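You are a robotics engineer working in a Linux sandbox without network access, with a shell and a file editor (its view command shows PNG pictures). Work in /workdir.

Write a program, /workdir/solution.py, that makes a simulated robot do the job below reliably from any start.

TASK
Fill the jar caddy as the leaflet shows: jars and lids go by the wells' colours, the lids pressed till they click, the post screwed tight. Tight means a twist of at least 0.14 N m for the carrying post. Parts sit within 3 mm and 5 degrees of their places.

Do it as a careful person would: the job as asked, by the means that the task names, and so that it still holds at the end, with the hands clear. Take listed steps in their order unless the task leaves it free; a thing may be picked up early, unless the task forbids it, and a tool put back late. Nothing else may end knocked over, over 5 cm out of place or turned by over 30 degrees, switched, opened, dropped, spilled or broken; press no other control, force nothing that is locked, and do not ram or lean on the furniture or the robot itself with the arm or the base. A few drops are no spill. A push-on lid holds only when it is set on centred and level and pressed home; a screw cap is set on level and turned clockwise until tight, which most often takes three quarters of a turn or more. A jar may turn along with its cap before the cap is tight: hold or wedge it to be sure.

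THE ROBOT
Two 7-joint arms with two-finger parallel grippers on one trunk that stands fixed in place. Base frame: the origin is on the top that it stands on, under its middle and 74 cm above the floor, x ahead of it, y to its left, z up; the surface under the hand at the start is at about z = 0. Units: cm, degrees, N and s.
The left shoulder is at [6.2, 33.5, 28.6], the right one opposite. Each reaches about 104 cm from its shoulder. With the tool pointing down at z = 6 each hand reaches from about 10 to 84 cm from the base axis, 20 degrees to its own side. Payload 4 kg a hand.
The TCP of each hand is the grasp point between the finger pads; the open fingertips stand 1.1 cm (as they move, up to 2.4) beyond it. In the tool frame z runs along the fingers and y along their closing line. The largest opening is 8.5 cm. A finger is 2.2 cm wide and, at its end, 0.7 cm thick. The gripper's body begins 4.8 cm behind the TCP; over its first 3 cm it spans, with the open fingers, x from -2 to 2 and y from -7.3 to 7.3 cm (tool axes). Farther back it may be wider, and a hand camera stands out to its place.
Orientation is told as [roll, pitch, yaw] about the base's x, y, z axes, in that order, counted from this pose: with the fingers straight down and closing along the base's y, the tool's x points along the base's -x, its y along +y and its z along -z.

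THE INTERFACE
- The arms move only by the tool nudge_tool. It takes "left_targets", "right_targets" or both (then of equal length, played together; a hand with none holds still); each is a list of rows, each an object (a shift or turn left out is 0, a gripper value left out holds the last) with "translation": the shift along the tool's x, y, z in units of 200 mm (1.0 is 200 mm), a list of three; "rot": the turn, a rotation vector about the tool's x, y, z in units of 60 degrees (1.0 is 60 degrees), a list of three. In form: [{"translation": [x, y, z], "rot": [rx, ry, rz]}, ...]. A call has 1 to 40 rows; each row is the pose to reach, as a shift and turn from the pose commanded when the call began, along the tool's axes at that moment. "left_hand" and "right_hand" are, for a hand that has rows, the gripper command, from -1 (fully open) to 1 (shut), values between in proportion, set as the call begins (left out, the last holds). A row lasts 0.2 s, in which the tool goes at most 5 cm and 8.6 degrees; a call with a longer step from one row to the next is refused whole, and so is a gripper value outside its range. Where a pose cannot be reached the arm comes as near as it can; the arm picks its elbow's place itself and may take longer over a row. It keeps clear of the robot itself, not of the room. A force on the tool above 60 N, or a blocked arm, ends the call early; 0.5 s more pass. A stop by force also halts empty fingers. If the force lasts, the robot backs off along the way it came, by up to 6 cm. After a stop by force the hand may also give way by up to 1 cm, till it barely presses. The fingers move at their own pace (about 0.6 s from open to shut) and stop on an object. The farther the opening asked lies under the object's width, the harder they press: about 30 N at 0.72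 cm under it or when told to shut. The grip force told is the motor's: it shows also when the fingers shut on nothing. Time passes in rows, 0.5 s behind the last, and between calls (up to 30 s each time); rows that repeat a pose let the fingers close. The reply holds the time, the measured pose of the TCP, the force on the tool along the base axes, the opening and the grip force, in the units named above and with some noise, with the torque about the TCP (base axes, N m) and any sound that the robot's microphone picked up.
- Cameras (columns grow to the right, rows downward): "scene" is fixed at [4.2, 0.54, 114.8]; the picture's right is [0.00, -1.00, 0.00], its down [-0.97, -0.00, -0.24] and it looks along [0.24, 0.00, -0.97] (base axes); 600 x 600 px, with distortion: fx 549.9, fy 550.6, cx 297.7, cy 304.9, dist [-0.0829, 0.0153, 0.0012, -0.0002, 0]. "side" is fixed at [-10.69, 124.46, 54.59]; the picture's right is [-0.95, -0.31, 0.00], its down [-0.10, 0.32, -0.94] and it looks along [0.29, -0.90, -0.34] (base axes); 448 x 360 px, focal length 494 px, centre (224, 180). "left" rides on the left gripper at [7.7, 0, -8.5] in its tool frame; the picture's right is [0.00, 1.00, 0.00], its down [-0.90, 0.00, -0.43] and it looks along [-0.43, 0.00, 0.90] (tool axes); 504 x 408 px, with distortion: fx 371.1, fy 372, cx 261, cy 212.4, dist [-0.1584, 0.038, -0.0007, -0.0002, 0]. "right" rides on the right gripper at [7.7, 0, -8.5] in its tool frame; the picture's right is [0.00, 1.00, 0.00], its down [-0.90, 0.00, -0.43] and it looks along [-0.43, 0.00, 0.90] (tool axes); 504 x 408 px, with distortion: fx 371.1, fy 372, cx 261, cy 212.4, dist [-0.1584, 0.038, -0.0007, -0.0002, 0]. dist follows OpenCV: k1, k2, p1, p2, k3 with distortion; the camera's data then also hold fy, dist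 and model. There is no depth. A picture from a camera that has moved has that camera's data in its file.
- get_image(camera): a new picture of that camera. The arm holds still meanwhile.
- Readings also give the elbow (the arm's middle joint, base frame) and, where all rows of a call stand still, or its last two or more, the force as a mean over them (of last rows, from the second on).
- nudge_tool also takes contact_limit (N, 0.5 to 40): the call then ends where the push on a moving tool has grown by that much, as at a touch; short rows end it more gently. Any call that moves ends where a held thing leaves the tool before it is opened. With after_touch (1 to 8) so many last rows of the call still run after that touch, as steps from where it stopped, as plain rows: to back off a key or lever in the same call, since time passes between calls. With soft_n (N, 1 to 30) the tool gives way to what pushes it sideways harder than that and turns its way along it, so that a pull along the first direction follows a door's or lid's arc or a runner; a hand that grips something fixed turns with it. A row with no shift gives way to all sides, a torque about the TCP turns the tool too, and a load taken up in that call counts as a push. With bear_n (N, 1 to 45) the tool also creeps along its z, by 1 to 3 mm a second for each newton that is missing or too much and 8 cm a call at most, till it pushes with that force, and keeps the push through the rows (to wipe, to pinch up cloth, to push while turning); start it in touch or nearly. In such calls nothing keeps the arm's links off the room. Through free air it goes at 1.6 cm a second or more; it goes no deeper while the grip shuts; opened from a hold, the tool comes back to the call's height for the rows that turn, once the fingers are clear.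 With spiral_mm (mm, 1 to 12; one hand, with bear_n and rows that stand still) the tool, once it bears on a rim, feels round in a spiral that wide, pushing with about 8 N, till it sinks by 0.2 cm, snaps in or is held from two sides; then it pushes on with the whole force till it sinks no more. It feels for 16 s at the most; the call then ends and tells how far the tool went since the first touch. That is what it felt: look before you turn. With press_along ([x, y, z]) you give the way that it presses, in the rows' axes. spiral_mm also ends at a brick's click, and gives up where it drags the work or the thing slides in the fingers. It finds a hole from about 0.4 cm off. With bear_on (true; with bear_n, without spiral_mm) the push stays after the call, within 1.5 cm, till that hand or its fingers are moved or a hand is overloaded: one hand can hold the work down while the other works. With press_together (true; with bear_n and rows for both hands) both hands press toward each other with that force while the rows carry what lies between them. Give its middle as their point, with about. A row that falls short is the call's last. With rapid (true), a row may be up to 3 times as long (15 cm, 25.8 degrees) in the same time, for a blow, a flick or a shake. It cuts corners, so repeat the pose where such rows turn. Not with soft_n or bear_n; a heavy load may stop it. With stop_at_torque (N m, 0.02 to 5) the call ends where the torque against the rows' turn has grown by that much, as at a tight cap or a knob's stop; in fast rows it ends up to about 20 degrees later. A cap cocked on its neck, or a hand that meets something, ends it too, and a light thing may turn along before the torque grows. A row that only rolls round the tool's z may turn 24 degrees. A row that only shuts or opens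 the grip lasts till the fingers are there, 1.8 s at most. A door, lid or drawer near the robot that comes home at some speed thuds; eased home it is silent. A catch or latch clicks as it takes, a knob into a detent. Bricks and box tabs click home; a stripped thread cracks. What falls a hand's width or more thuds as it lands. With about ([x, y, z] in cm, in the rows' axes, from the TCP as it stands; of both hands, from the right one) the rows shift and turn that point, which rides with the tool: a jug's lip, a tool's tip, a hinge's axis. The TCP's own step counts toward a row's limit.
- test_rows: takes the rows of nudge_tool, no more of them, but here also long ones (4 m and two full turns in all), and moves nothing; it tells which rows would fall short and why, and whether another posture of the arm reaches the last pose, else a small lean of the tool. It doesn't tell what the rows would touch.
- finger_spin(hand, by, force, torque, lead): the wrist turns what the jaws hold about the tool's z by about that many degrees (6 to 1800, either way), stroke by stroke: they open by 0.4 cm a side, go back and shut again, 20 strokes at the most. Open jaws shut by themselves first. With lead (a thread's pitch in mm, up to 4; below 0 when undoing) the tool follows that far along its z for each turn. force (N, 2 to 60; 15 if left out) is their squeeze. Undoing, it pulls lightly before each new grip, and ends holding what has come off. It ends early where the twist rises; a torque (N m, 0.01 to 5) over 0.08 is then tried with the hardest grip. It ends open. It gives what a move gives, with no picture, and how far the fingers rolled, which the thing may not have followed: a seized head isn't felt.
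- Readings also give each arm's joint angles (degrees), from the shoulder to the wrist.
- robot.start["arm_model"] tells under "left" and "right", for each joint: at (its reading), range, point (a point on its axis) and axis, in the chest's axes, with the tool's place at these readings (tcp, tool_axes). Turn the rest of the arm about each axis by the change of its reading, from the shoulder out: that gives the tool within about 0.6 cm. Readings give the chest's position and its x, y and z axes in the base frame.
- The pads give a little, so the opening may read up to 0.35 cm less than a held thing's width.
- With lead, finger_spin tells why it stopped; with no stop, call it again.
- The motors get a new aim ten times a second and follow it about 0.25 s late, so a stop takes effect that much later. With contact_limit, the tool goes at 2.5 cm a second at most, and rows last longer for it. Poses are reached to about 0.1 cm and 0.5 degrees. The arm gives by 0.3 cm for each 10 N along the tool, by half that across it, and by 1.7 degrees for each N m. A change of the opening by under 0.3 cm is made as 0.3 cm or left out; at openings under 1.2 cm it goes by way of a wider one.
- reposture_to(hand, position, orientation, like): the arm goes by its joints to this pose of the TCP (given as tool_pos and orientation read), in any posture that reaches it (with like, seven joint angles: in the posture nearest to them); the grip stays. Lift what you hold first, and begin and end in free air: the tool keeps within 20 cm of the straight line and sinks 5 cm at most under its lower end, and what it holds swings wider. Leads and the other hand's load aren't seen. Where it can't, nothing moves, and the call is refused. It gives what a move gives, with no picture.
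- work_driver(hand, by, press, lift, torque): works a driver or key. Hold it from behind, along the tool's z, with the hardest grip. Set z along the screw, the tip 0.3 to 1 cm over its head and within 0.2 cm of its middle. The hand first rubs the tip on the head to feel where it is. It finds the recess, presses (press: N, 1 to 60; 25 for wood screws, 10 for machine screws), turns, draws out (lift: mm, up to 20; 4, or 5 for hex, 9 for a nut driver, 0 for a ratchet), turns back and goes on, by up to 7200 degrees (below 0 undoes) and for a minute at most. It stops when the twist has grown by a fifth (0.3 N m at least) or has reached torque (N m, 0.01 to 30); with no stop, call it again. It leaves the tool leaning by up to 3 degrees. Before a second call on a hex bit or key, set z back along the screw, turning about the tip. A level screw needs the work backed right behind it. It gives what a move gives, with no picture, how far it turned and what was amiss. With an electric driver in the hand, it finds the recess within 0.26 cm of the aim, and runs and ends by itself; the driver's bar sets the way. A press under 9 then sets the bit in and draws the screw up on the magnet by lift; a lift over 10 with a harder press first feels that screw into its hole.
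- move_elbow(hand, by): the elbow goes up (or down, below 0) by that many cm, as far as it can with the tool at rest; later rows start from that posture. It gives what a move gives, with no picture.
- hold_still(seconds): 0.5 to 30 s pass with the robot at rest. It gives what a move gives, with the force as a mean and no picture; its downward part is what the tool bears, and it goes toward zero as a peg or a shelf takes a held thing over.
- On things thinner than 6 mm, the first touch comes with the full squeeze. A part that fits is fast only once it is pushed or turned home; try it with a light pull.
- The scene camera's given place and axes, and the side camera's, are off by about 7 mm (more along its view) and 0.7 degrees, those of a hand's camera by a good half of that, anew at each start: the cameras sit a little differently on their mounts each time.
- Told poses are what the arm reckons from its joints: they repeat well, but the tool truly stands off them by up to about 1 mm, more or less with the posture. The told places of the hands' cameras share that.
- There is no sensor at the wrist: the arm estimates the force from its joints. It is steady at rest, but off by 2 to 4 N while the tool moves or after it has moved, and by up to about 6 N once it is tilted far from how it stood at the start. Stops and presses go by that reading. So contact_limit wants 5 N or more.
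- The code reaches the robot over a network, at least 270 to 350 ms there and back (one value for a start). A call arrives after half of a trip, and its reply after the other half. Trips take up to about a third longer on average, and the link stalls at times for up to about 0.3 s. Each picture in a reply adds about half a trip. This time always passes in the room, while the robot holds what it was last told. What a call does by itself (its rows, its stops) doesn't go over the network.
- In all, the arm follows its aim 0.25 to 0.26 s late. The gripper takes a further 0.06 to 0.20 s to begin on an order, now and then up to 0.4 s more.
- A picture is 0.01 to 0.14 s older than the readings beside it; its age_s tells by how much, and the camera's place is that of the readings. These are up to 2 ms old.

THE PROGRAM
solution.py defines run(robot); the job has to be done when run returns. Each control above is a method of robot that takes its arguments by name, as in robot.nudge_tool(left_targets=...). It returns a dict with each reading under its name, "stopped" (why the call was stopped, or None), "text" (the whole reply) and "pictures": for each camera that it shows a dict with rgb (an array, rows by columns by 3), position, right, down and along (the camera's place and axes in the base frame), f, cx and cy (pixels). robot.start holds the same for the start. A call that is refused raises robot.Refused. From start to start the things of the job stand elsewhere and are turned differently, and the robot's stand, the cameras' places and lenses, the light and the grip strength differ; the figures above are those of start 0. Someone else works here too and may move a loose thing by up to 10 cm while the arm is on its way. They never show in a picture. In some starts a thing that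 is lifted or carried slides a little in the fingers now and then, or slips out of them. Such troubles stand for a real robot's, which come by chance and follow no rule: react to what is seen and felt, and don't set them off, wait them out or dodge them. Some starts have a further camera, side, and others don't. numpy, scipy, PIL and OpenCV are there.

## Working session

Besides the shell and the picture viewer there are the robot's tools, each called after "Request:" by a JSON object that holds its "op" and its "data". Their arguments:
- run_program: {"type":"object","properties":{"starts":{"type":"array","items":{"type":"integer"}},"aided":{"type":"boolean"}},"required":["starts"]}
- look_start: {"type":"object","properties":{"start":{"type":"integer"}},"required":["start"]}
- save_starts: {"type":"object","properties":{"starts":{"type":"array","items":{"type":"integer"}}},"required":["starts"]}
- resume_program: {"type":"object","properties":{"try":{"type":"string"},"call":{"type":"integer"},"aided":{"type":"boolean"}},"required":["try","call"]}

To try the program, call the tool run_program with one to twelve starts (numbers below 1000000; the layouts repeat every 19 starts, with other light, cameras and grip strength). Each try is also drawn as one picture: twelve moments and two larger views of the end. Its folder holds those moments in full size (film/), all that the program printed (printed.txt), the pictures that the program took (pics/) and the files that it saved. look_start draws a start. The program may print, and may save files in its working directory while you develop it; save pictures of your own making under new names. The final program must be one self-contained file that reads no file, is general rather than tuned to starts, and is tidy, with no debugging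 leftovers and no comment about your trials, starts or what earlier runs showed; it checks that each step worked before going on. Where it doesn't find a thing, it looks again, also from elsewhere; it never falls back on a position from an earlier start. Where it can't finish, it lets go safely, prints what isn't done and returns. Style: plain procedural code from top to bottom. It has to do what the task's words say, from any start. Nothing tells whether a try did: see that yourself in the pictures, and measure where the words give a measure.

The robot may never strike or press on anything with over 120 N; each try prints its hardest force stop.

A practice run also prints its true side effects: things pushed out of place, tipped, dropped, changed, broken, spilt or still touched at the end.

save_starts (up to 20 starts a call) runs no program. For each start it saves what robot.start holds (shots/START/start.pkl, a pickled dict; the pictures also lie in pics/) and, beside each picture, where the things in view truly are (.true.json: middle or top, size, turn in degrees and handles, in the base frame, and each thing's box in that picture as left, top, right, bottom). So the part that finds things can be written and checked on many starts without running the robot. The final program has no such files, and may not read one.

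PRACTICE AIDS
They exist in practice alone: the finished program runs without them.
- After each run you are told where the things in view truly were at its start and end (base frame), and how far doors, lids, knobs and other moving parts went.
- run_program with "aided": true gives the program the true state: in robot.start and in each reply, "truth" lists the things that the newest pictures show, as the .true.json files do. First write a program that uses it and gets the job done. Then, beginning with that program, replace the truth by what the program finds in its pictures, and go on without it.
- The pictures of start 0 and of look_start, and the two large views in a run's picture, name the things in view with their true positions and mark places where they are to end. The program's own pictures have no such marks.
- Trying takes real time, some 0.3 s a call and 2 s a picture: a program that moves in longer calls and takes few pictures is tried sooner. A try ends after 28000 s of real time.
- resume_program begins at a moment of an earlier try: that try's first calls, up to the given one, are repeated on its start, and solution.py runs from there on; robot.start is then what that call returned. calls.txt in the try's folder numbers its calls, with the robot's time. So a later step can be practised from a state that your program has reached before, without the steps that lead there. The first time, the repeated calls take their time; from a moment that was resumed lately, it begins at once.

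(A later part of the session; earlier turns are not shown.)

View /workdir/runs/014_start33/film.png

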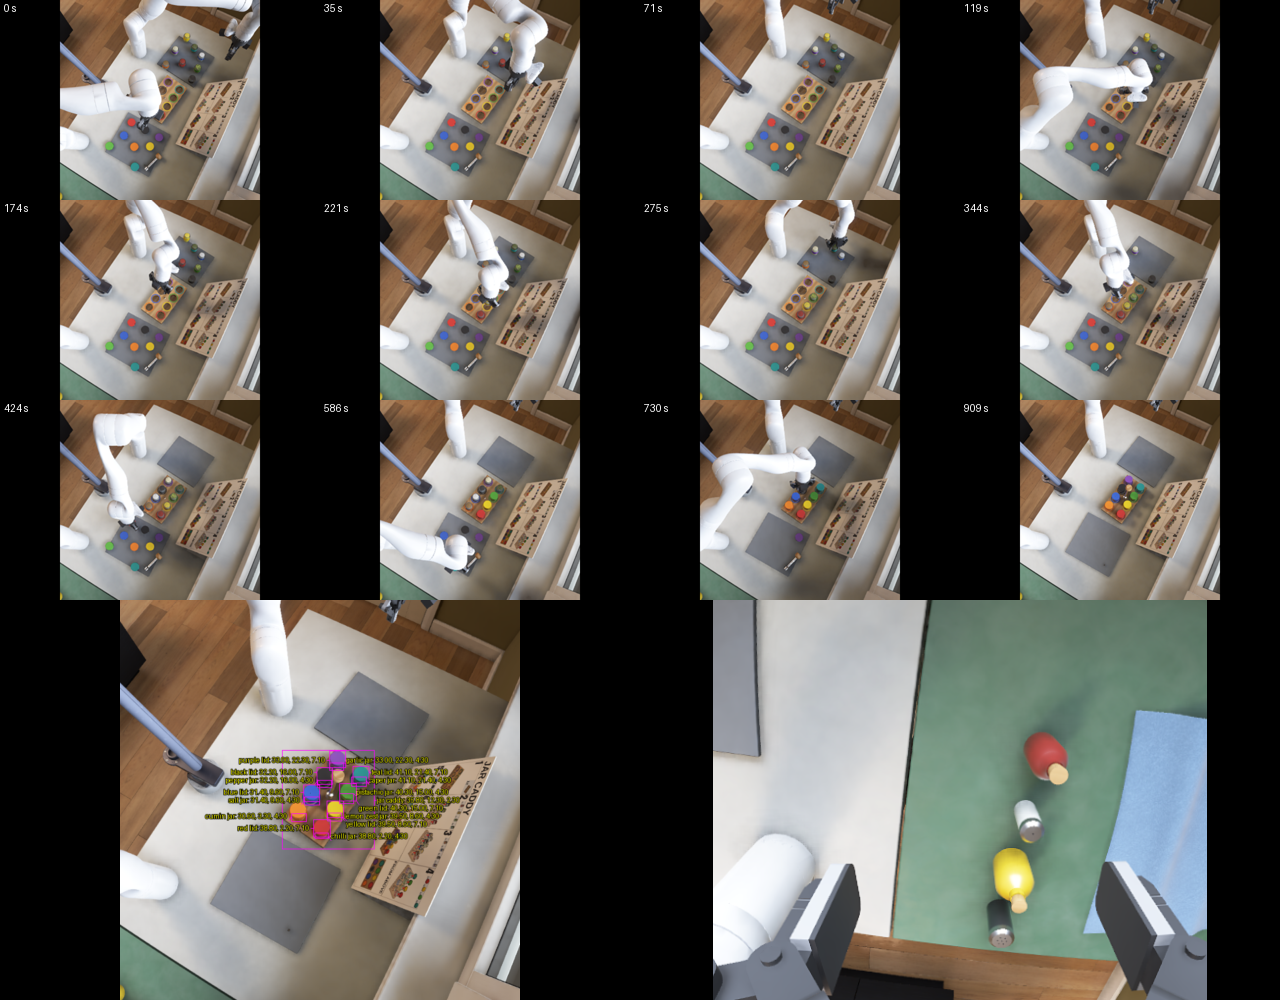

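```bash
cd /workdir && ls && wc -l src/* && cat src/a_base.py
```

```text
build.py
cal0.npy
cal0.py
cal1.pkl
cal1.py
clean.py
col1.pkl
col1.py
cover.py
dl.py
kin.py
leaf.py
leaf2.py
m1.py
m2.py
mont.py
pics
room.pkl
runs
shots
solution.py
src
start0
t1.py
t2.py
t3.py
t4.py
t5.py
t6.py
t7.py
t8.py
t9.py
v
world.pkl
xlib.py
  179 src/a_base.py
   58 src/arm0.py
  575 src/b_vision.py
  249 src/c_plan.py
  223 src/d_move.py
  273 src/e_task.py
   51 src/z_dev.py
 1608 total
"""Fills the jar caddy: the jars, then the lids, then the carrying post.

Lengths are in cm, angles in degrees and forces in N. Every part is a body of
revolution, whose pose is the middle of its foot and the direction of its axis.
"""
from functools import cache

import cv2
import numpy as np
from scipy.optimize import least_squares, linear_sum_assignment
from scipy.spatial.transform import Rotation

# The leaflet's order, for the jars and again for the lids.
COLOURS = ('red', 'yellow', 'green', 'teal', 'orange', 'blue', 'black', 'purple')
FILLINGS = dict(zip(COLOURS, ('chilli', 'lemon', 'herb', 'herb', 'cumin', 'pale', 'black', 'pale')))
# Hue, its spread, and the saturations between which a paint begins to count.
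PAINTS = {
    'red': (0, 20, .24, .42), 'yellow': (53, 13, .36, .52), 'green': (106, 22, .14, .30),
    'teal': (180, 26, .14, .30), 'orange': (26, 13, .36, .48), 'blue': (225, 20, .18, .34),
    'purple': (272, 24, .13, .28), 'chilli': (2, 20, .08, .25), 'lemon': (56, 15, .12, .30),
    'herb': (72, 26, .07, .20), 'cumin': (32, 15, .10, .25), 'wood': (30, 15, .17, .30),
    'any': (0, 1e4, .14, .28)}

# solids: cylinders (from, to, radius) along the axis, for keeping clear.
# faces: cones (from, radius, to, radius, paint, weight), for recognising.
# rims: circles (station, radius, paint, side on which the body lies, what ends there).
# sides: cones (from, radius, to, radius, paint) whose flanks show as edges.
# mark: the station of the patch of colour that catches the eye; heights: where that patch is sought.
# plain: the match that a part in plain sight reaches.
SHAPES = {
    'jar': dict(
        solids=[(0, 6, 2.1)], plain=.75, mark=3.4, heights=(2.2, 3.2, 4.2, 5.4, 6.6),
        faces=[(2.4, 2.12, 4.4, 2.12, 'own', 3), (.45, 1.88, 2.3, 1.88, 'filling', .5),
               (4.6, 1.85, 5.5, 1.6, 'filling', .5), (5.5, 1.6, 5.5, 0, 'filling', 1),
               (.45, 0, .45, 1.88, 'filling', 1)],
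        rims=[(2.4, 2.12, 'own', 1, 'band'), (4.4, 2.12, 'own', -1, 'band'),
              (5.5, 1.6, 'filling', -1, 'disc'), (.45, 1.88, 'filling', 1, 'body')],
        sides=[(2.6, 2.12, 4.25, 2.12, 'own'), (.7, 1.88, 2.1, 1.88, 'filling')]),
    'lid': dict(
        solids=[(0, 1.6, 2.3)], plain=.9, mark=.8, heights=(1.2, 2.2, 3.2, 4.4, 6, 8),
        faces=[(0, 2.26, 1.5, 2.26, 'own', 1), (1.6, 2.2, 1.6, 0, 'own', 1), (0, 0, 0, 2.2, 'own', 1)],
        rims=[(.05, 2.26, 'own', 1, 'body'), (1.48, 2.25, 'own', -1, 'body')],
        sides=[(.2, 2.27, 1.3, 2.27, 'own')]),
    'post': dict(
        solids=[(0, 1.9, 1.1), (1.9, 8.9, .6), (8.9, 11.7, 1.7)], plain=.58, mark=10.3, heights=(1.7, 2.6, 5, 8, 11, 14),
        faces=[(8.8, .8, 9.5, 1.7, 'own', 1), (9.5, 1.7, 11.1, 1.7, 'own', 1), (11.1, 1.7, 11.7, 1.1, 'own', 1),
               (11.7, 1.1, 11.7, 0, 'own', 1), (.2, 1.1, 1.6, 1.1, 'metal', 1.5), (2.2, .6, 8.4, .6, 'metal', 1.5)],
        rims=[(0, 1.1, 'metal', 1, 'body'), (9.5, 1.7, 'own', 1, 'body'), (11.1, 1.7, 'own', -1, 'body'),
              (11.7, 1.1, 'own', -1, 'body')],
        sides=[(.2, 1.1, 1.4, 1.1, 'metal'), (2.4, .6, 5.3, .6, 'metal'), (5.6, .6, 8.4, .6, 'metal'),
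               (9.6, 1.7, 11, 1.7, 'own')])}

CADDY_HALF, CADDY_TOP, STUD_TOP, RING_RADIUS, WELL_RADIUS = (13.2, 7.4), 3.1, 4.5, 2.79, 2.2
WELLS = np.array([(x, y, CADDY_TOP) for y in (4.1, -4.1) for x in (9.6, 3.2, -3.2, -9.6)])
SEATS = {'jar': 1.3, 'lid': 6.35, 'post': 3.55}   # the height of a part's foot when it has been set in
ENTRIES = {'jar': 1.8, 'lid': .95, 'post': .95}   # how far a part sinks to there from where it meets the rim
MAT_HALF, MAT_TOP, MAT_PIN = (13.85, 12.95), .8, (9, -8.5)
LEAFLET_HALF, LEAFLET_LENGTH, LEAFLET_SLOPE = 21, 30.2, np.array([.5, 0, .866])
SILL_BEHIND, SILL_TOP, WALL_BEHIND = 14, 21, 20   # from the leaflet's foot

HANDS = {'left': 1, 'right': -1}
SHOULDERS = {hand: np.array([6, 33 * side, 28.58]) for hand, side in HANDS.items()}
JOINT_SIGNS = {'left': np.array([-1, 1, 1, 1, 1, 1, 1]), 'right': np.array([1, 1, -1, 1, -1, 1, -1])}
JOINT_LIMITS = np.array([175, 126, 175, 145, 175, 117, 175])
UPPER_ARM, FOREARM, WRIST_TO_TCP = 42.08, 31.44, 30.95
CAMERA_AT, CAMERA_ALONG = np.array([7.7, 0, -8.5]), np.array([-.4315, 0, .9021])
TOOL_DOWN = np.diag([-1., 1., -1.])
UP = np.array([0., 0., 1.])
HOVER_HEIGHT = 17
PICK_SLACKS, PUT_SLACKS = (2.2, 1.5, .9), (1.2, .7)   # by how much the fingers open wider than a part

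# Places of the left hand's camera with the hand's yaw and pitch; the right hand mirrors them.
SURVEY = [((24, 56, 38), 195, 8), ((36, 62, 40), 265, 5), ((56, 50, 42), 195, 10), ((54, 16, 42), 170, 5),
          ((24, 15, 38), 170, 6), ((33, 6, 40), 90, 0), ((44, 36, 40), 75, 3), ((36, 12, 38), 15, 0)]
WIDER_SURVEY = [((42, 0, 44), 0, -5), ((44, 40, 44), 80, -12), ((26, 8, 42), 130, 10), ((22, 66, 42), 200, 5),
                ((30, 72, 42), 290, 0), ((42, 52, 44), 100, 0)]

STATE = {}   # the robot, its last readings, the cameras' corrections
ROOM = {}    # poses (x, y, yaw) of the caddy, the mats and the leaflet; the wells' colours
PARTS = {}   # the jars, the lids and the post, by name


class Trouble(Exception):
    """A step didn't work out."""


# ---------------------------------------------------------------- geometry

def unit(v):
    return v / (np.linalg.norm(v, axis=-1, keepdims=True) + 1e-12)


def dot(a, b):
    return (a * b).sum(-1)


def angle_between(a, b):
    return np.degrees(np.arccos(np.clip(dot(a, b), -1, 1)))


def circle(count):
    angles = np.linspace(0, 2 * np.pi, count, endpoint=False)
    return np.stack([np.cos(angles), np.sin(angles), 0 * angles], -1)


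def frame_about(axis, toward=(.6, .48, .64)):
    """Three axes as columns: the third is axis, the first points to toward as well as it can."""
    toward = np.asarray(toward) + [1e-6, 2e-6, 0]
    first = unit(toward - dot(toward, axis)[..., None] * axis)
    return np.stack([first, np.cross(axis, first), axis], -1)


def from_flat(pose, local):
    """Points of a thing that stands at (x, y, yaw), in the base frame."""
    x, y, yaw = np.moveaxis(np.asarray(pose, float)[..., None], -2, 0)
    c, s = np.cos(np.radians(yaw)), np.sin(np.radians(yaw))
    a, b, z = np.atleast_2d(local).T
    return np.stack([x + c * a - s * b, y + s * a + c * b, z + 0 * x], -1)


def to_flat(pose, points):
    c, s = np.cos(np.radians(pose[2])), np.sin(np.radians(pose[2]))
    return (points - [pose[0], pose[1], 0]) @ np.array([[c, -s, 0], [s, c, 0], [0, 0, 1]])


def inside_by(pose, half, points):
    """How far points lie within a rectangle's outline; below 0 outside it."""
    return (half - abs(to_flat(pose, points)[..., :2])).min(-1)


def ground_height(points):
    height = np.zeros(points.shape[:-1])
    for mat in ROOM.get('mats', []):
        height[inside_by(mat, MAT_HALF, points) > 0] = MAT_TOP
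    if 'caddy' in ROOM:
        height[inside_by(ROOM['caddy'], CADDY_HALF, points) > 0] = CADDY_TOP
        to_wells = np.linalg.norm(to_flat(ROOM['caddy'], points)[..., None, :2] - WELLS[:, :2], axis=-1)
        height[to_wells.min(-1) < WELL_RADIUS + .3] = SEATS['jar']
    return height


def layout_middle():
    return np.mean([pose[1] for pose in ROOM['mats'] + [ROOM['caddy']]])


def rim_points(kind, foot, axis, count=12):
    """Points round both ends of each of a part's cylinders."""
    local = np.concatenate([radius * circle(count) + station * UP
                            for low, high, radius in SHAPES[kind]['solids'] for station in (low, high)])
    return foot[..., None, :] + local @ np.swapaxes(frame_about(axis), -1, -2)


def mark_of(part):
    return part['foot'] + SHAPES[part['kind']]['mark'] * part['axis']


def finger_tip(opening):
    """How far the fingertips stand beyond the TCP; they swing on an arc."""
    return np.sqrt(5.7 ** 2 - (opening / 2 - .6) ** 2) - 3.3


def box_points(low, high, step):
    counts = [int(np.ceil((b - a) / step)) + 1 for a, b in zip(low, high)]
    grid = np.stack(np.meshgrid(*map(np.linspace, low, high, counts)), -1).reshape(-1, 3)
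    return grid[np.isclose(grid, low).any(1) | np.isclose(grid, high).any(1)]


def finger_pieces(opening):
    """Pad, finger, knuckle and outer link of both fingers, as points in the tool's axes."""
    y, tip = opening / 2, finger_tip(opening)
    pieces = [box_points((-1.1, y, tip - 3.75), (1.1, y + .75, tip), .75),
              box_points((-.8, y + .7, tip - 4), (.8, y + 1.25, tip - .6), .9),
              np.concatenate([box_points((-1.5, y + .5, z), (1.5, y + 1.3 + 1.8 * k, z + .01), 1)
                              for k, z in ((0, tip - 3.4), (.5, tip - 4.1), (1, tip - 4.8))]),
              np.concatenate([box_points((-1.9, 0, z), (1.9, y + 3.1 + k * (3.9 - y) * .85, z + .01), 1.3)
                              for k, z in ((0, min(tip - 5.8, -4.8)), (.5, -6), (1, -7.5), (1, -9))])]
    return pieces + [piece * [1, -1, 1] for piece in pieces]
```

```bash
cd /workdir && cat src/b_vision.py
```

```text
# ---------------------------------------------------------------- pictures

def camera_pose(picture, mount=None):
    """The camera's place and axes, corrected for how it sits on the hand."""
    mount = STATE['mount'][picture['hand']] if mount is None else mount
    axes = picture['axes']
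    return picture['eye'] + axes @ mount[:3], axes @ cv2.Rodrigues(np.radians(mount[3:]))[0]


def project(picture, points, mount=None):
    eye, axes = camera_pose(picture, mount)
    x, y, depth = np.moveaxis((points - eye) @ axes, -1, 0)
    depth = np.maximum(depth, .5)
    x, y = x / depth, y / depth
    k1, k2, p1, p2 = picture['dist'][:4]
    r2 = np.minimum(x * x + y * y, 1.5)
    gain = 1 + (k1 + k2 * r2) * r2 + 2 * (p1 * y + p2 * x)
    (fx, _, cx), (_, fy, cy) = picture['lens'][:2]
    return np.stack([fx * (x * gain + p2 * r2) + cx, fy * (y * gain + p1 * r2) + cy], -1)


def paint_over(mask, picture, points):
    eye, axes = camera_pose(picture)
    points = points[unit(points - eye) @ axes[:, 2] > .5]
    if len(points) > 2:
        cv2.fillConvexPoly(mask, cv2.convexHull(project(picture, points).astype(np.int32)), 0)


def prepare_picture(raw, hand, opening):
    """A picture with its camera's data and the mask of what the robot itself doesn't hide."""
    u, _, v = np.linalg.svd(np.array([raw['right'], raw['down'], raw['along']], float).T)
    picture = dict(hand=hand, rgb=np.asarray(raw['rgb'], np.float32), eye=np.array(raw['position'], float),
                   axes=u @ v, dist=np.array(raw.get('dist', np.zeros(5)), float), maps={},
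                   lens=np.array([[raw['f'], 0, raw['cx']], [0, raw.get('fy', raw['f']), raw['cy']], [0, 0, 1.]]))
    picture['opening'] = opening
    return picture


def open_view(picture, part=None, point=None):
    """Mask of the pixels that show neither the robot nor another part in front of point."""
    mask = np.ones(picture['rgb'].shape[:2], np.uint8)
    eye = picture['eye']
    tool = picture['axes'] @ np.array([[0, 1, 0], np.cross(CAMERA_ALONG, [0, 1, 0]), CAMERA_ALONG])
    for piece in finger_pieces(picture['opening']):
        paint_over(mask, picture, picture['eye'] + (piece - CAMERA_AT) @ tool.T)
    columns = [(shoulder[:2], 5, 32) for shoulder in SHOULDERS.values()] + [((2, 0), 6, 12), ((0, 0), 4, 40)]
    bodies = [np.concatenate([radius * circle(12) + [x, y, z] for z in np.linspace(0, height, 9)])
              for (x, y), radius, height in columns]
    for other in PARTS.values():
        if other is not part and other['foot'] is not None:
            alike = part is not None and other['colour'] == part['colour'] and part['foot'] is None
            if alike or point is None or np.linalg.norm(mark_of(other) - eye) < np.linalg.norm(point - eye):
                bodies += list(rim_points(other['kind'], other['foot'], other['axis']).reshape(-1, 24, 3))
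    for body in bodies:
        paint_over(mask, picture, body)
    return cv2.erode(mask, np.ones((5, 5), np.uint8), borderValue=0)


def find_white(pictures):
    """The gains that make the table grey and of a standard brightness in a camera's pictures."""
    pixels = np.concatenate([picture['rgb'][:250:4, ::4].reshape(-1, 3) for picture in pictures])
    usable = pixels[(pixels.max(1) < 250) & (pixels.min(1) > 30)]
    tints = np.log(usable / usable.mean(1, keepdims=True))
    white = np.median(tints, 0)
    for _ in range(3):
        off = np.linalg.norm(tints - white, axis=1)
        white = np.median(tints[off <= np.percentile(off, 60)], 0)
    levels = np.r_[usable[off < .2].mean(1), pixels[pixels.max(1) >= 250].mean(1)]
    return np.float32(np.exp(white) * np.percentile(levels, 70) / 192)


def ramp(values, low, high):
    return np.clip((values - low) / (high - low), 0, 1)


def paint_map(picture, paint):
    """How much each pixel looks like the paint, from 0 to 1; for 'shade' and 'slate', how dark or like a mat
    it is; for 'edges', a complex number with twice the angle of the slope there."""
    maps = picture['maps']
    if not maps:
        maps['smooth'] = cv2.GaussianBlur(picture['rgb'], (0, 0), .8) / STATE['white'][picture['hand']]
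        red, green, blue = cv2.split(maps['smooth'])
        value = np.maximum(np.maximum(red, green), blue) + 20
        a, b = (red - (green + blue) / 2) / value, .866 * (green - blue) / value
        maps['glare'] = 1 + .8 * ramp(cv2.blur(picture['rgb'].max(-1), (3, 3)), 238, 253)
        maps.update(hue=np.degrees(np.arctan2(b, a)), saturation=np.hypot(a, b), shade=-2 * np.log(value))
        maps['slate'] = 2 * maps['shade'] + 6 * np.clip((blue - red) / value, -.1, .2)
    if paint not in maps:
        shade, saturation = maps['shade'], maps['saturation']
        if paint in PAINTS:
            hue, spread, low, high = PAINTS[paint]
            maps[paint] = np.exp(-(((maps['hue'] - hue + 180) % 360 - 180) / spread / maps['glare']) ** 2) * ramp(saturation, low, high)
        elif paint == 'edges':
            logs = 2 * np.log(maps['smooth'] + 20)
            slopes = (cv2.Sobel(logs, -1, 1, 0) + 1j * cv2.Sobel(logs, -1, 0, 1)) / 8
            doubled = (slopes ** 2).sum(-1) / ((abs(slopes) ** 2).sum(-1) + .006)
            maps[paint] = cv2.GaussianBlur(doubled.real, (0, 0), 1.5) + 1j * cv2.GaussianBlur(doubled.imag, (0, 0), 1.5)
        elif paint == 'metal':
            blurred = cv2.GaussianBlur(shade, (0, 0), 1)
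            slope = np.hypot(cv2.Sobel(blurred, -1, 1, 0), cv2.Sobel(blurred, -1, 0, 1)) / 8
            maps[paint] = cv2.GaussianBlur(ramp(slope, .015, .08) * ramp(saturation, .35, .2), (0, 0), 1.5)
        else:
            size = int(np.clip(2400 / picture['eye'][2], 50, 240)) | 1
            kernel, blurred = np.ones((size, size), np.uint8), cv2.GaussianBlur(shade, (0, 0), 3)
            if paint == 'black':
                maps[paint] = ramp(shade - cv2.morphologyEx(blurred, cv2.MORPH_OPEN, kernel), .25, .7) * ramp(shade, -10.1, -9.5)
            else:
                maps[paint] = ramp(shade - cv2.medianBlur(np.uint8((blurred + 12) * 40), size) / 40 + 12, .7, -.3)
            maps[paint] = np.float32(maps[paint] * ramp(saturation, .3, .15))
    return maps[paint]


def look_up(image, pixels):
    """The image's values at the nearest pixels; its border stands for all that lies outside."""
    return image[np.clip(pixels[..., 1] + .5, 0, image.shape[0] - 1).astype(int),
                 np.clip(pixels[..., 0] + .5, 0, image.shape[1] - 1).astype(int)]


def climb(score, guesses, step, rounds=7, count=300):
    """The best scoring row near the guesses, by trying ever smaller changes of the best ones."""
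    random = np.random.default_rng(0)
    for k in range(rounds):
        best = guesses[np.argsort(-score(guesses))[:max(3, 24 - 4 * k)]]
        changes = random.normal(size=(count, len(step))) * step * .68 ** k
        guesses = np.concatenate([best, best[random.integers(len(best), size=count)] + changes])
    scores = score(guesses)
    return guesses[scores.argmax()], scores.max()


def find_edges(picture, mask, outline, reach):
    """Seeks an outline's edges across its line. Gives the points, the pixels found, the normals, their number."""
    points, tangents, outward, paints = outline
    pixels = project(picture, points)
    normals = unit(project(picture, points + .01 * tangents) - pixels) @ [[0, 1], [-1, 0]]
    normals *= np.sign(dot(normals, project(picture, points + .01 * outward) - pixels) + 1e-9)[:, None]
    scales = picture['lens'][0, 0] / np.linalg.norm(points - picture['eye'], axis=1)
    seen = (look_up(mask, pixels + 2 * normals) & look_up(mask, pixels - 2 * normals)) > 0
    points, pixels, normals, scales, paints = (a[seen] for a in (points, pixels, normals, scales, paints))
    if not seen.any():
        return points, pixels, normals, 0
    spans = np.maximum(reach * scales, 2)[:, None]
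    steps = np.arange(-np.ceil(spans.max()) - 4, np.ceil(spans.max()) + 4.1, .5)
    lines = np.float32(pixels[:, None] + steps[:, None] * normals[:, None])
    likeness = np.zeros(lines.shape[:2])
    for paint in set(paints):
        likeness[paints == paint] = look_up(paint_map(picture, paint), lines[paints == paint])
    colours = cv2.remap(picture['maps']['smooth'], lines, None, cv2.INTER_LINEAR, borderMode=cv2.BORDER_REPLICATE)
    slopes = np.linalg.norm(colours[:, 8:-4] - colours[:, 4:-8], axis=-1) * look_up(mask, lines[:, 6:-6])
    drops = np.clip(likeness[:, :-12] - likeness[:, 12:], 0, 1)
    drops[paints == 'metal'] = 0
    steps = steps[6:-6]
    peaks = (slopes >= np.roll(slopes, 1, 1)) & (slopes >= np.roll(slopes, -1, 1)) & (abs(steps) <= spans)
    merit = np.sqrt(slopes) * (.25 + drops) * np.exp(-.7 * (steps / spans) ** 2) * peaks
    best = merit.argmax(1)[:, None]
    top = np.take_along_axis(slopes, best, 1)
    weights = np.maximum(slopes - .7 * top, 0) * (abs(steps - steps[best]) <= 2) + 1e-12
    shifts = (weights @ steps / weights.sum(1))[:, None]
    found = (merit.max(1) > 0) & (top[:, 0] > 5)
    return points[found], (pixels + shifts * normals)[found], normals[found], seen.sum()


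def soften(errors, scale):
    """Residuals whose squares grow only slowly for outliers."""
    return np.sign(errors) * scale * np.sqrt(np.log1p((errors / scale) ** 2))


# ---------------------------------------------------------------- finding the caddy, the mats and the leaflet

def find_flat(pictures, paint, inner, outer, low, high):
    """The pose (x, y, yaw) at which the inner points show most of the paint and the outer ones least."""
    masks = [open_view(picture) for picture in pictures]

    def score(poses):
        total = count = 0
        for picture, mask in zip(pictures, masks):
            ins, outs = (project(picture, from_flat(poses, local)) for local in (inner, outer))
            seen = look_up(mask, ins) & look_up(mask, outs)
            image = paint_map(picture, paint)
            total = total + seen * np.clip(look_up(image, ins) - look_up(image, outs), -.5, 1)
            count = count + seen
        return (total / (count + .3)).mean(-1)

    guesses = np.random.default_rng(0).uniform(low, high, (3000, 3))
    pose = climb(score, guesses, np.array([2, 2, 6]))[0]
    return climb(score, pose[None], np.array([1, 1, 5]))


def border_pairs(half, height, offsets):
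    """Pairs of points inside and outside a rectangle's border."""
    along = np.linspace(-.85, .85, 9)
    places = np.array([p for side in (-1, 1) for t in along for p in ((side, t), (t, side))])
    normals = np.trunc(places)
    return [np.concatenate([np.c_[places * half + sign * offset * normals, np.full(len(places), height)]
                            for offset in offsets]) for sign in (-1, 1)]


def ring_outline(pose):
    around = circle(32)
    local = (WELLS[:, None] + RING_RADIUS * around).reshape(-1, 3)
    outward = from_flat((0, 0, pose[2]), np.tile(around, (len(WELLS), 1)))
    return from_flat(pose, local), np.cross(UP, outward), outward, np.repeat(ROOM['wells'], len(around))


def ring_likeness(pictures, pose, radii):
    """For each well and each colour, how much of that colour lies round the well."""
    total, count = np.zeros((len(WELLS), len(COLOURS))), np.zeros((len(WELLS), 1))
    local = WELLS[:, None, None] + circle(24)[:, None] * np.array(radii)[:, None]
    for picture in pictures:
        pixels = project(picture, from_flat(pose, local.reshape(-1, 3)).reshape(local.shape))
        seen = look_up(open_view(picture), pixels).min(-1)
        count += seen.sum(1, keepdims=True)
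        for k, colour in enumerate(COLOURS):
            total[:, k] += (look_up(paint_map(picture, colour), pixels).max(-1) * seen).sum(1)
    return total / (count + 3)


def fit_caddy(pictures, reaches, calibrate=False):
    """Fits the caddy's pose to its rings, and the cameras' mounts if asked. Gives the share of edges that agree."""
    masks = [open_view(picture) for picture in pictures]
    start = ROOM['caddy']
    for reach in reaches:
        pose = ROOM['caddy']
        edges = [find_edges(picture, mask, ring_outline(pose), reach) for picture, mask in zip(pictures, masks)]

        def errors(values):
            mounts = dict(zip(HANDS, values[3:].reshape(-1, 6)))
            return np.concatenate([
                dot(project(picture, from_flat(values[:3], to_flat(pose, points)), mounts.get(picture['hand']))
                    - pixels, normals) for picture, (points, pixels, normals, _) in zip(pictures, edges)])

        values = np.concatenate([pose, *STATE['mount'].values()]) if calibrate else pose
        values = least_squares(lambda v: np.r_[soften(errors(v), max(.7, 4 * reach)), (v[:3] - start) * [1, 1, 2], v[3:]],
                               values, max_nfev=12).x
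        ROOM['caddy'] = values[:3]
        STATE['mount'].update(zip(HANDS, values[3:].reshape(-1, 6)))
    return (abs(errors(values)) < 1.5).sum() / (sum(edge[3] for edge in edges) + 10)


def find_caddy(pictures):
    """Finds the caddy by its outline and reads the colours of its wells."""
    pose, score = find_flat(pictures, 'any', *border_pairs(CADDY_HALF, CADDY_TOP, (.7, 1.6)), (15, -35, 0), (58, 35, 180))
    if score < .25:
        return False
    radii = (2, 2.3, 2.55, 2.8, 3.1)
    if 'wells' in ROOM:
        order = [COLOURS.index(colour) for colour in ROOM['wells']]
        pose = max((pose, pose + [0, 0, 180]), key=lambda p: ring_likeness(pictures, p, radii)[:, order].trace())
    else:
        likeness = ring_likeness(pictures, pose, radii)
        ROOM['wells'] = [COLOURS[k] for k in linear_sum_assignment(-likeness)[1]]
    ROOM['caddy'] = pose
    return True


def find_furniture(pictures):
    """Finds the two mats beside the caddy and the leaflet behind it."""
    pairs = border_pairs(MAT_HALF, MAT_TOP, (.3, .7, 1.4))
    ROOM['mats'] = []
    for hand, side in HANDS.items():
        own = [picture for picture in pictures if picture['hand'] == hand]
        near, far = sorted(ROOM['caddy'][1] + side * np.array([18, 44]))
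        pose, score = find_flat(own, 'slate', *pairs, (26, near, -18), (44, far, 18))
        if score > .3:
            ROOM['mats'].append(pose)
    drawings = [(15, 6.2), (5, 6), (-5, 7.5), (-15, 7.1), (15, 20.3), (5, 20.2), (-5, 20.2), (-15, 20.2)]
    shifts = [((0, 0), (0, -4.6)), ((-2.5, -.5), (-2.5, -4.6)), ((2.5, .3), (2.5, -3.8)),
              ((2, .8), (2, 4.4)), ((-2.5, .3), (-2.5, 4.4)), ((3, 0), (5, -1.5)), ((-3, -.5), (-5, 1.5))]
    inked, blank = (np.array([(up + shift[k][1]) * LEAFLET_SLOPE + [0, across + shift[k][0], 0]
                              for across, up in drawings for shift in shifts]) for k in (0, 1))
    ahead = [picture for picture in pictures if picture['axes'][0, 2] > .05]
    ROOM['leaflet'] = find_flat(ahead, 'shade', inked, blank, (42, -28, -15), (64, 28, 15))[0]


# ---------------------------------------------------------------- finding the parts

def paint_of(part, paint):
    return {'own': part['colour'], 'filling': FILLINGS.get(part['colour'])}.get(paint, paint)


@cache
def outline_table(kind):
< truncated lines 282-296 >
... (away * ways[..., 0] - radii) / np.hypot(away, rise)
    end_shows = (rise * sides < 0) & (ends != 'band')
    shows = np.where(end_shows, (near < -.03) | (ends == 'disc'), near > .08)
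    shows = np.where(flank, (away > 1.3 * radii) & (away > .25 * abs(rise)), shows)
    tangents = np.where(flank[:, None], UP, ways[..., [1, 0, 2]] * [-1, 1, 0])
    outward = np.where((flank | end_shows)[..., None], ways, -sides[:, None] * UP)
    return radii[:, None] * ways + stations[:, None] * UP, tangents, outward, shows


@cache
def face_points(kind):
    """Sample points of a part's faces, with their normals, weights and paints."""
    samples = []
    for low, r_low, high, r_high, paint, weight in SHAPES[kind]['faces']:
        length = np.hypot(high - low, r_high - r_low)
        shares = (np.arange(np.ceil(length / 1.2)) + .5) / np.ceil(length / 1.2)
        for share in shares:
            radius = r_low + share * (r_high - r_low)
            around = circle(10 if radius > .8 else 6)
            for outward in around[around[:, 0] > (-2 if abs(r_high - r_low) > .5 else .2)]:
                samples.append((radius * outward + (low + share * (high - low)) * UP,
                                ((high - low) * outward + (r_low - r_high) * UP) / length,
                                weight * radius * length / len(shares) / len(around), paint))
    return [np.array(column) for column in zip(*samples)]


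def part_scores(part, views, feet, axes):
    """For poses of a part: how well the views show its colours there, and how well its outline."""
    local, normals, areas, paints = face_points(part['kind'])
    totals, shown = 0, .15
    for picture, mask in views:
        eye = camera_pose(picture)[0]
        frames = np.swapaxes(frame_about(axes, eye - feet), 1, 2)
        away, _, level = dot(frames, (eye - feet)[:, None]).T
        weights = areas * np.maximum(dot(normals, unit(np.c_[away, 0 * away, level][:, None] - local)), 0)
        pixels = project(picture, feet[:, None] + local @ frames)
        seen = weights * look_up(mask, pixels)
        likeness = np.zeros(seen.shape)
        for paint in set(paints):
            likeness[:, paints == paint] = look_up(paint_map(picture, paint_of(part, paint)), pixels[:, paints == paint])
        points, tangents, _, shows = outline_points(part['kind'], away, level, 3)
        pixels, ahead = (project(picture, feet[:, None] + p @ frames) for p in (points, points + .01 * tangents))
        shows = shows * look_up(mask, pixels)
        crisp = -(look_up(paint_map(picture, 'edges'), pixels) * (unit(ahead - pixels) @ [1, -1j]) ** 2).real
        weight = (seen.sum(1) / (weights.sum(1) + 1e-9)) ** 2 * np.minimum(40 / np.hypot(away, level), 1)
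        totals += weight * np.array([dot(seen, likeness) / (seen.sum(1) + 1e-9), dot(shows, crisp) / (shows.sum(1) + 1)])
        shown += weight
    return np.maximum(totals / shown, 0) if views else np.zeros((2, len(feet)))


def ground_gap(kind, feet, axes):
    points = rim_points(kind, feet, axes, 8)
    return (points[..., 2] - ground_height(points)).min(-1)


def unrest(kind, feet, axes):
    """A penalty for poses that sink into what is under them or float above it."""
    gap = ground_gap(kind, feet, axes)
    return .12 * np.maximum(-gap - .15, 0) + .09 * np.clip(gap - .3, 0, 3)


def match_score(part, views, feet, axes):
    colour, outline = part_scores(part, views, feet, axes)
    return np.sqrt(colour) * (.3 + outline)


def match_part(part, views, marks, axes, step):
    """The best pose of a part near the guessed ones, by its colours. Gives the score, the foot and the axis."""
    mark = SHAPES[part['kind']]['mark']

    def score(rows):
        axes = unit(rows[:, 3:])
        feet = rows[:, :3] - mark * axes
        return match_score(part, views, feet, axes) - unrest(part['kind'], feet, axes)

    row, best = climb(score, np.c_[marks, axes], step, rounds=6, count=120)
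    return best, row[:3] - mark * unit(row[3:]), unit(row[3:])


def part_outline(part, foot, axis, eye):
    """The edges that a part shows to the eye: points, tangents, outward directions and paints."""
    frame = frame_about(axis, eye - foot)
    away, _, level = (eye - foot) @ frame
    points, tangents, outward, shows = (a[0] for a in outline_points(part['kind'], np.array([away]), np.array([level])))
    rays = points[:, None] + unit([away, 0, level] - points)[:, None] * np.arange(.5, 12, .4)[:, None]
    for low, r_low, high, r_high, _, _ in SHAPES[part['kind']]['faces']:
        if high > low:
            radii = np.interp(rays[..., 2], (low, high), (r_low, r_high), left=0, right=0)
            shows &= (np.hypot(rays[..., 0], rays[..., 1]) > radii - .06).all(1)
    if part['placed']:
        shows &= (foot + points @ frame.T)[:, 2] > CADDY_TOP
    paints = np.array([paint_of(part, paint) for paint in outline_table(part['kind'])[-1]])
    return tuple(a[shows] for a in (foot + points @ frame.T, tangents @ frame.T, outward @ frame.T, paints))


def fit_part(part, views, foot, axis, freedom):
    """Fits a part's pose to its edges, by the shifts and turns that are the rows of freedom.

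    Gives the share of edges that agree, the foot and the axis.
    """
    pivot = foot + SHAPES[part['kind']]['mark'] * axis
    values = np.zeros(len(freedom))

    def moved(points, values, inverse=False):
        shift, turn = np.split(values @ freedom, 2)
        turn = cv2.Rodrigues(turn / 4)[0]
        return (points - pivot - shift) @ turn + pivot if inverse else (points - pivot) @ turn.T + pivot + shift

    for reach in (.45, .3, .2, .12, .12):
        base, tip = moved(np.array([foot, foot + axis]), values)
        edges = [find_edges(picture, mask, part_outline(part, base, tip - base, camera_pose(picture)[0]), reach)
                 for picture, mask in views]
        fixed = [moved(edge[0], values, inverse=True) for edge in edges]

        def errors(values):
            return np.concatenate([dot(project(picture, moved(points, values)) - edge[1], edge[2]) / grain(picture, pivot)
                                   for (picture, _), points, edge in zip(views, fixed, edges)])

        values = least_squares(lambda v: np.r_[soften(errors(v), max(.8, 6 * reach)), v], values, max_nfev=10).x
    base, tip = moved(np.array([foot, foot + axis]), values)
    return (abs(errors(values)) < 1.3).sum() / (sum(edge[3] for edge in edges) + 5), base, tip - base


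def grain(picture, point):
    """The pixels by which an edge at this point may well be off."""
    return max(1, 28 / np.linalg.norm(point - picture['eye']))


def views_of(part, pictures, point):
    """The pictures that have the point in their field, each with its mask."""
    inside = [picture for picture in pictures
              if (abs(project(picture, point) - picture['lens'][:2, 2]) < picture['lens'][:2, 2] + 20).all()]
    return [(picture, open_view(picture, part, point)) for picture in inside]


def colour_spots(part, pictures, on_caddy):
    """The places over the table at which the pictures agree best on a crisp patch of the part's colour."""
    spots = np.meshgrid(np.arange(-6, 72), layout_middle() + np.arange(-61, 62), SHAPES[part['kind']]['heights'])
    spots = np.stack(spots, -1).reshape(-1, 3)
    spots = spots[spots[:, 2] > ground_height(spots) + .5]
    sheet = [up * LEAFLET_SLOPE + [0, across, 0] for up in (2, 10, 20, 30) for across in range(-21, 22, 6)]
    total, count = np.zeros(len(spots)), np.zeros(len(spots))
    for picture in pictures:
        mask = open_view(picture, part)
        paint_over(mask, picture, from_flat(ROOM['leaflet'], sheet))
        if not on_caddy:
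            paint_over(mask, picture, from_flat(ROOM['caddy'], box_points((-13.5, -7.7, 0), (13.5, 7.7, CADDY_TOP), 5)))
        image, width = paint_map(picture, part['colour']) * mask, 500 / picture['eye'][2]
        patch = cv2.blur(image, (int(3 * width),) * 2) - .7 * cv2.blur(image, (int(7 * width),) * 2)
        patch *= cv2.blur(abs(paint_map(picture, 'edges')) * mask, (int(4 * width),) * 2) ** 2
        pixels = project(picture, spots)
        total += look_up(np.maximum(patch, 0) ** (1 / 3) * mask, pixels)
        count += look_up(mask, pixels)
    merit, chosen = total / (count + 1) / (1 + .02 * spots[:, 2] + .7 * (ground_height(spots) > MAT_TOP)), []
    while len(chosen) < 10 and merit.max() > .04:
        chosen.append(spots[merit.argmax()])
        merit[np.linalg.norm(spots[:, :2] - chosen[-1][:2], axis=1) < 2.5] = 0
    return chosen


def judge_pose(part, views, foot, axis, freedom=np.eye(6), resting=True):
    """Fits a guessed pose to the edges. Gives how sure the result is (1 for a plain sight), the foot and the axis."""
    agreed, foot, axis = fit_part(part, views, foot, axis, freedom)
    sure = agreed * np.sqrt(part_scores(part, views, foot[None], axis[None])[0, 0])
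    return (sure - resting * unrest(part['kind'], foot, axis)) / SHAPES[part['kind']]['plain'], foot, axis


def pose_at(part, views, spot, spread=1.):
    """Tries a part standing, lying and leaning near a spot. Gives the best sureness, foot and axis."""
    leaning = [np.cos(slant) * UP + np.sin(slant) * circle(12) for slant in (.35, .7, 1.1)]
    families = [(UP[None], 300, (0, 0, 0)), (circle(36), 900, (.15, .15, .04)), (np.vstack(leaning), 600, (.15, .15, .1))]
    mark, best = SHAPES[part['kind']]['mark'], (0, None, None)
    for rank, (axes, count, turn) in enumerate(families):
        axes = np.resize(axes, (int(count * spread ** 3), 3))
        marks = spot + np.random.default_rng(0).normal(size=axes.shape) * [spread, spread, .7]
        marks[:, 2] -= ground_gap(part['kind'], marks - mark * axes, axes) * (np.arange(len(axes)) % 5 > 0)
        score, foot, axis = match_part(part, views, marks, axes, np.r_[.6, .6, .4, turn])
        if score < .25:
            continue
        poses = [(foot, axis), (foot + 2 * mark * axis, -axis)]
        for pose in poses[:2 if part['kind'] == 'jar' else 1]:
            sure, foot, axis = judge_pose(part, views, *pose)
            if part['kind'] == 'lid' and axis[2] < 0:
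                foot, axis = foot + 2 * mark * axis, -axis
            best = max(best, (sure - .03 * rank, foot, axis), key=lambda match: match[0])
        if best[0] > .9:
            break
    return best


def settle(part, views, sure, foot, axis):
    """Takes a part to stand or lie flat on the ground if that fits the views as well as the pose found."""
    tilt, kind = angle_between(axis, UP), part['kind']
    rim = rim_points(kind, foot, axis, 48)
    foot = foot + UP * max(ground_height(rim).min() - rim[:, 2].min(), 0)
    if abs(tilt - 90) > 72:
        flat, freedom = np.sign(axis[2]) * UP, np.eye(6)[:2]
    elif abs(tilt - 90) < 15:
        flat, freedom = unit(unit(axis * [1, 1, 0]) + .063 * (kind == 'post') * UP), np.eye(6)[[0, 1, 5]]
    else:
        return sure, foot, axis
    mark = foot + SHAPES[kind]['mark'] * axis
    base = mark - SHAPES[kind]['mark'] * flat
    rises = ground_height(mark + circle(8)) - rim_points(kind, base, flat, 48)[:, 2].min()
    rise = rises[abs(rises).argmin()]
    ray = mark - min((camera_pose(picture)[0] for picture, _ in views), key=lambda eye: np.linalg.norm(eye - mark))
    if abs(rise) > .7:
        return sure, foot, axis
    match = judge_pose(part, views, base + rise * (ray / ray[2] if len(views) == 1 else UP), flat, freedom)
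    return match if match[0] > sure - .08 else (sure, foot, axis)


def track_part(part, pictures):
    """Measures a part's pose anew, starting from where it was. Gives the sureness, the foot and the axis."""
    views = views_of(part, pictures, mark_of(part))
    if not views:
        return 0, None, None
    match = judge_pose(part, views, part['foot'], part['axis'], .3 * np.eye(6))
    if match[0] < .75:
        match = max(match, pose_at(part, views, mark_of(part), 1.2), key=lambda match: match[0] - .1 * (match[1] is not None
                    and np.linalg.norm(match[1] - part['foot']) > .7))
    return settle(part, views, *match) if match[0] > .3 else match


def share_in_view(part, picture):
    points = rim_points(part['kind'], part['foot'], part['axis'])
    return look_up(open_view(picture, part, mark_of(part)), project(picture, points)).mean()


def detect_part(part, pictures, spread):
    """The most likely pose of a part anywhere in the pictures. Gives the sureness, the foot and the axis."""
    best = (0, None, None)
    for spot in colour_spots(part, pictures, on_caddy=spread > 1 and part['kind'] != 'post'):
        if best[0] < .8:
            best = max(best, pose_at(part, views_of(part, pictures, spot), spot, spread), key=lambda match: match[0])
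    return best


def find_parts(pictures, least):
    """Looks in the pictures for all parts whose place isn't known; the plain ones claim their places first."""
    for needed, spread in ((.7, 1), (least, 1.8)):
        for part in sorted(PARTS.values(), key=lambda part: ('lid', 'post', 'jar').index(part['kind'])):
            if part['foot'] is None:
                sure, foot, axis = detect_part(part, pictures, spread)
                if sure > needed:
                    _, part['foot'], part['axis'] = settle(part, views_of(part, pictures, foot), sure, foot, axis)
    for kind in ('jar', 'lid'):
        sort_colours([part for part in PARTS.values() if part['kind'] == kind and part['foot'] is not None
                      and not part['placed']], pictures)


def sort_colours(parts, pictures):
    """Deals out the poses found among parts of one kind so that their colours match best on the whole."""
    poses = [(part['foot'], part['axis'], views_of(part, pictures, mark_of(part))) for part in parts]
    likeness = [[part_scores(part, views, foot[None], axis[None])[0, 0] + .05 * (foot is part['foot'])
                 for foot, axis, views in poses] for part in parts]
    for part, k in zip(parts, linear_sum_assignment(-np.reshape(likeness, (len(parts),) * 2))[1]):
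        part['foot'], part['axis'], _ = poses[k]


def solid_distance(part, points):
    along = (points - part['foot']) @ part['axis']
    across = np.sqrt(np.maximum(dot(points - part['foot'], points - part['foot']) - along ** 2, 0))
    return np.min([corner_distance(abs(along - (low + high) / 2) - (high - low) / 2, across - radius)
                   for low, high, radius in SHAPES[part['kind']]['solids']], axis=0)


def corner_distance(*gaps):
    """The distance from a body, given how far a point lies beyond each of its faces."""
    return np.sqrt(sum(np.maximum(gap, 0) ** 2 for gap in gaps)) + np.minimum(np.max(gaps, axis=0), 0)


def list_parts():
    PARTS.clear()
    for kind, colour in [(kind, colour) for kind in ('jar', 'lid') for colour in COLOURS] + [('post', 'wood')]:
        name = 'post' if kind == 'post' else f'{colour} {kind}'
        PARTS[name] = dict(name=name, kind=kind, colour=colour, foot=None, axis=None, placed=False,
                           fast=False, last=None, searches=0)
```

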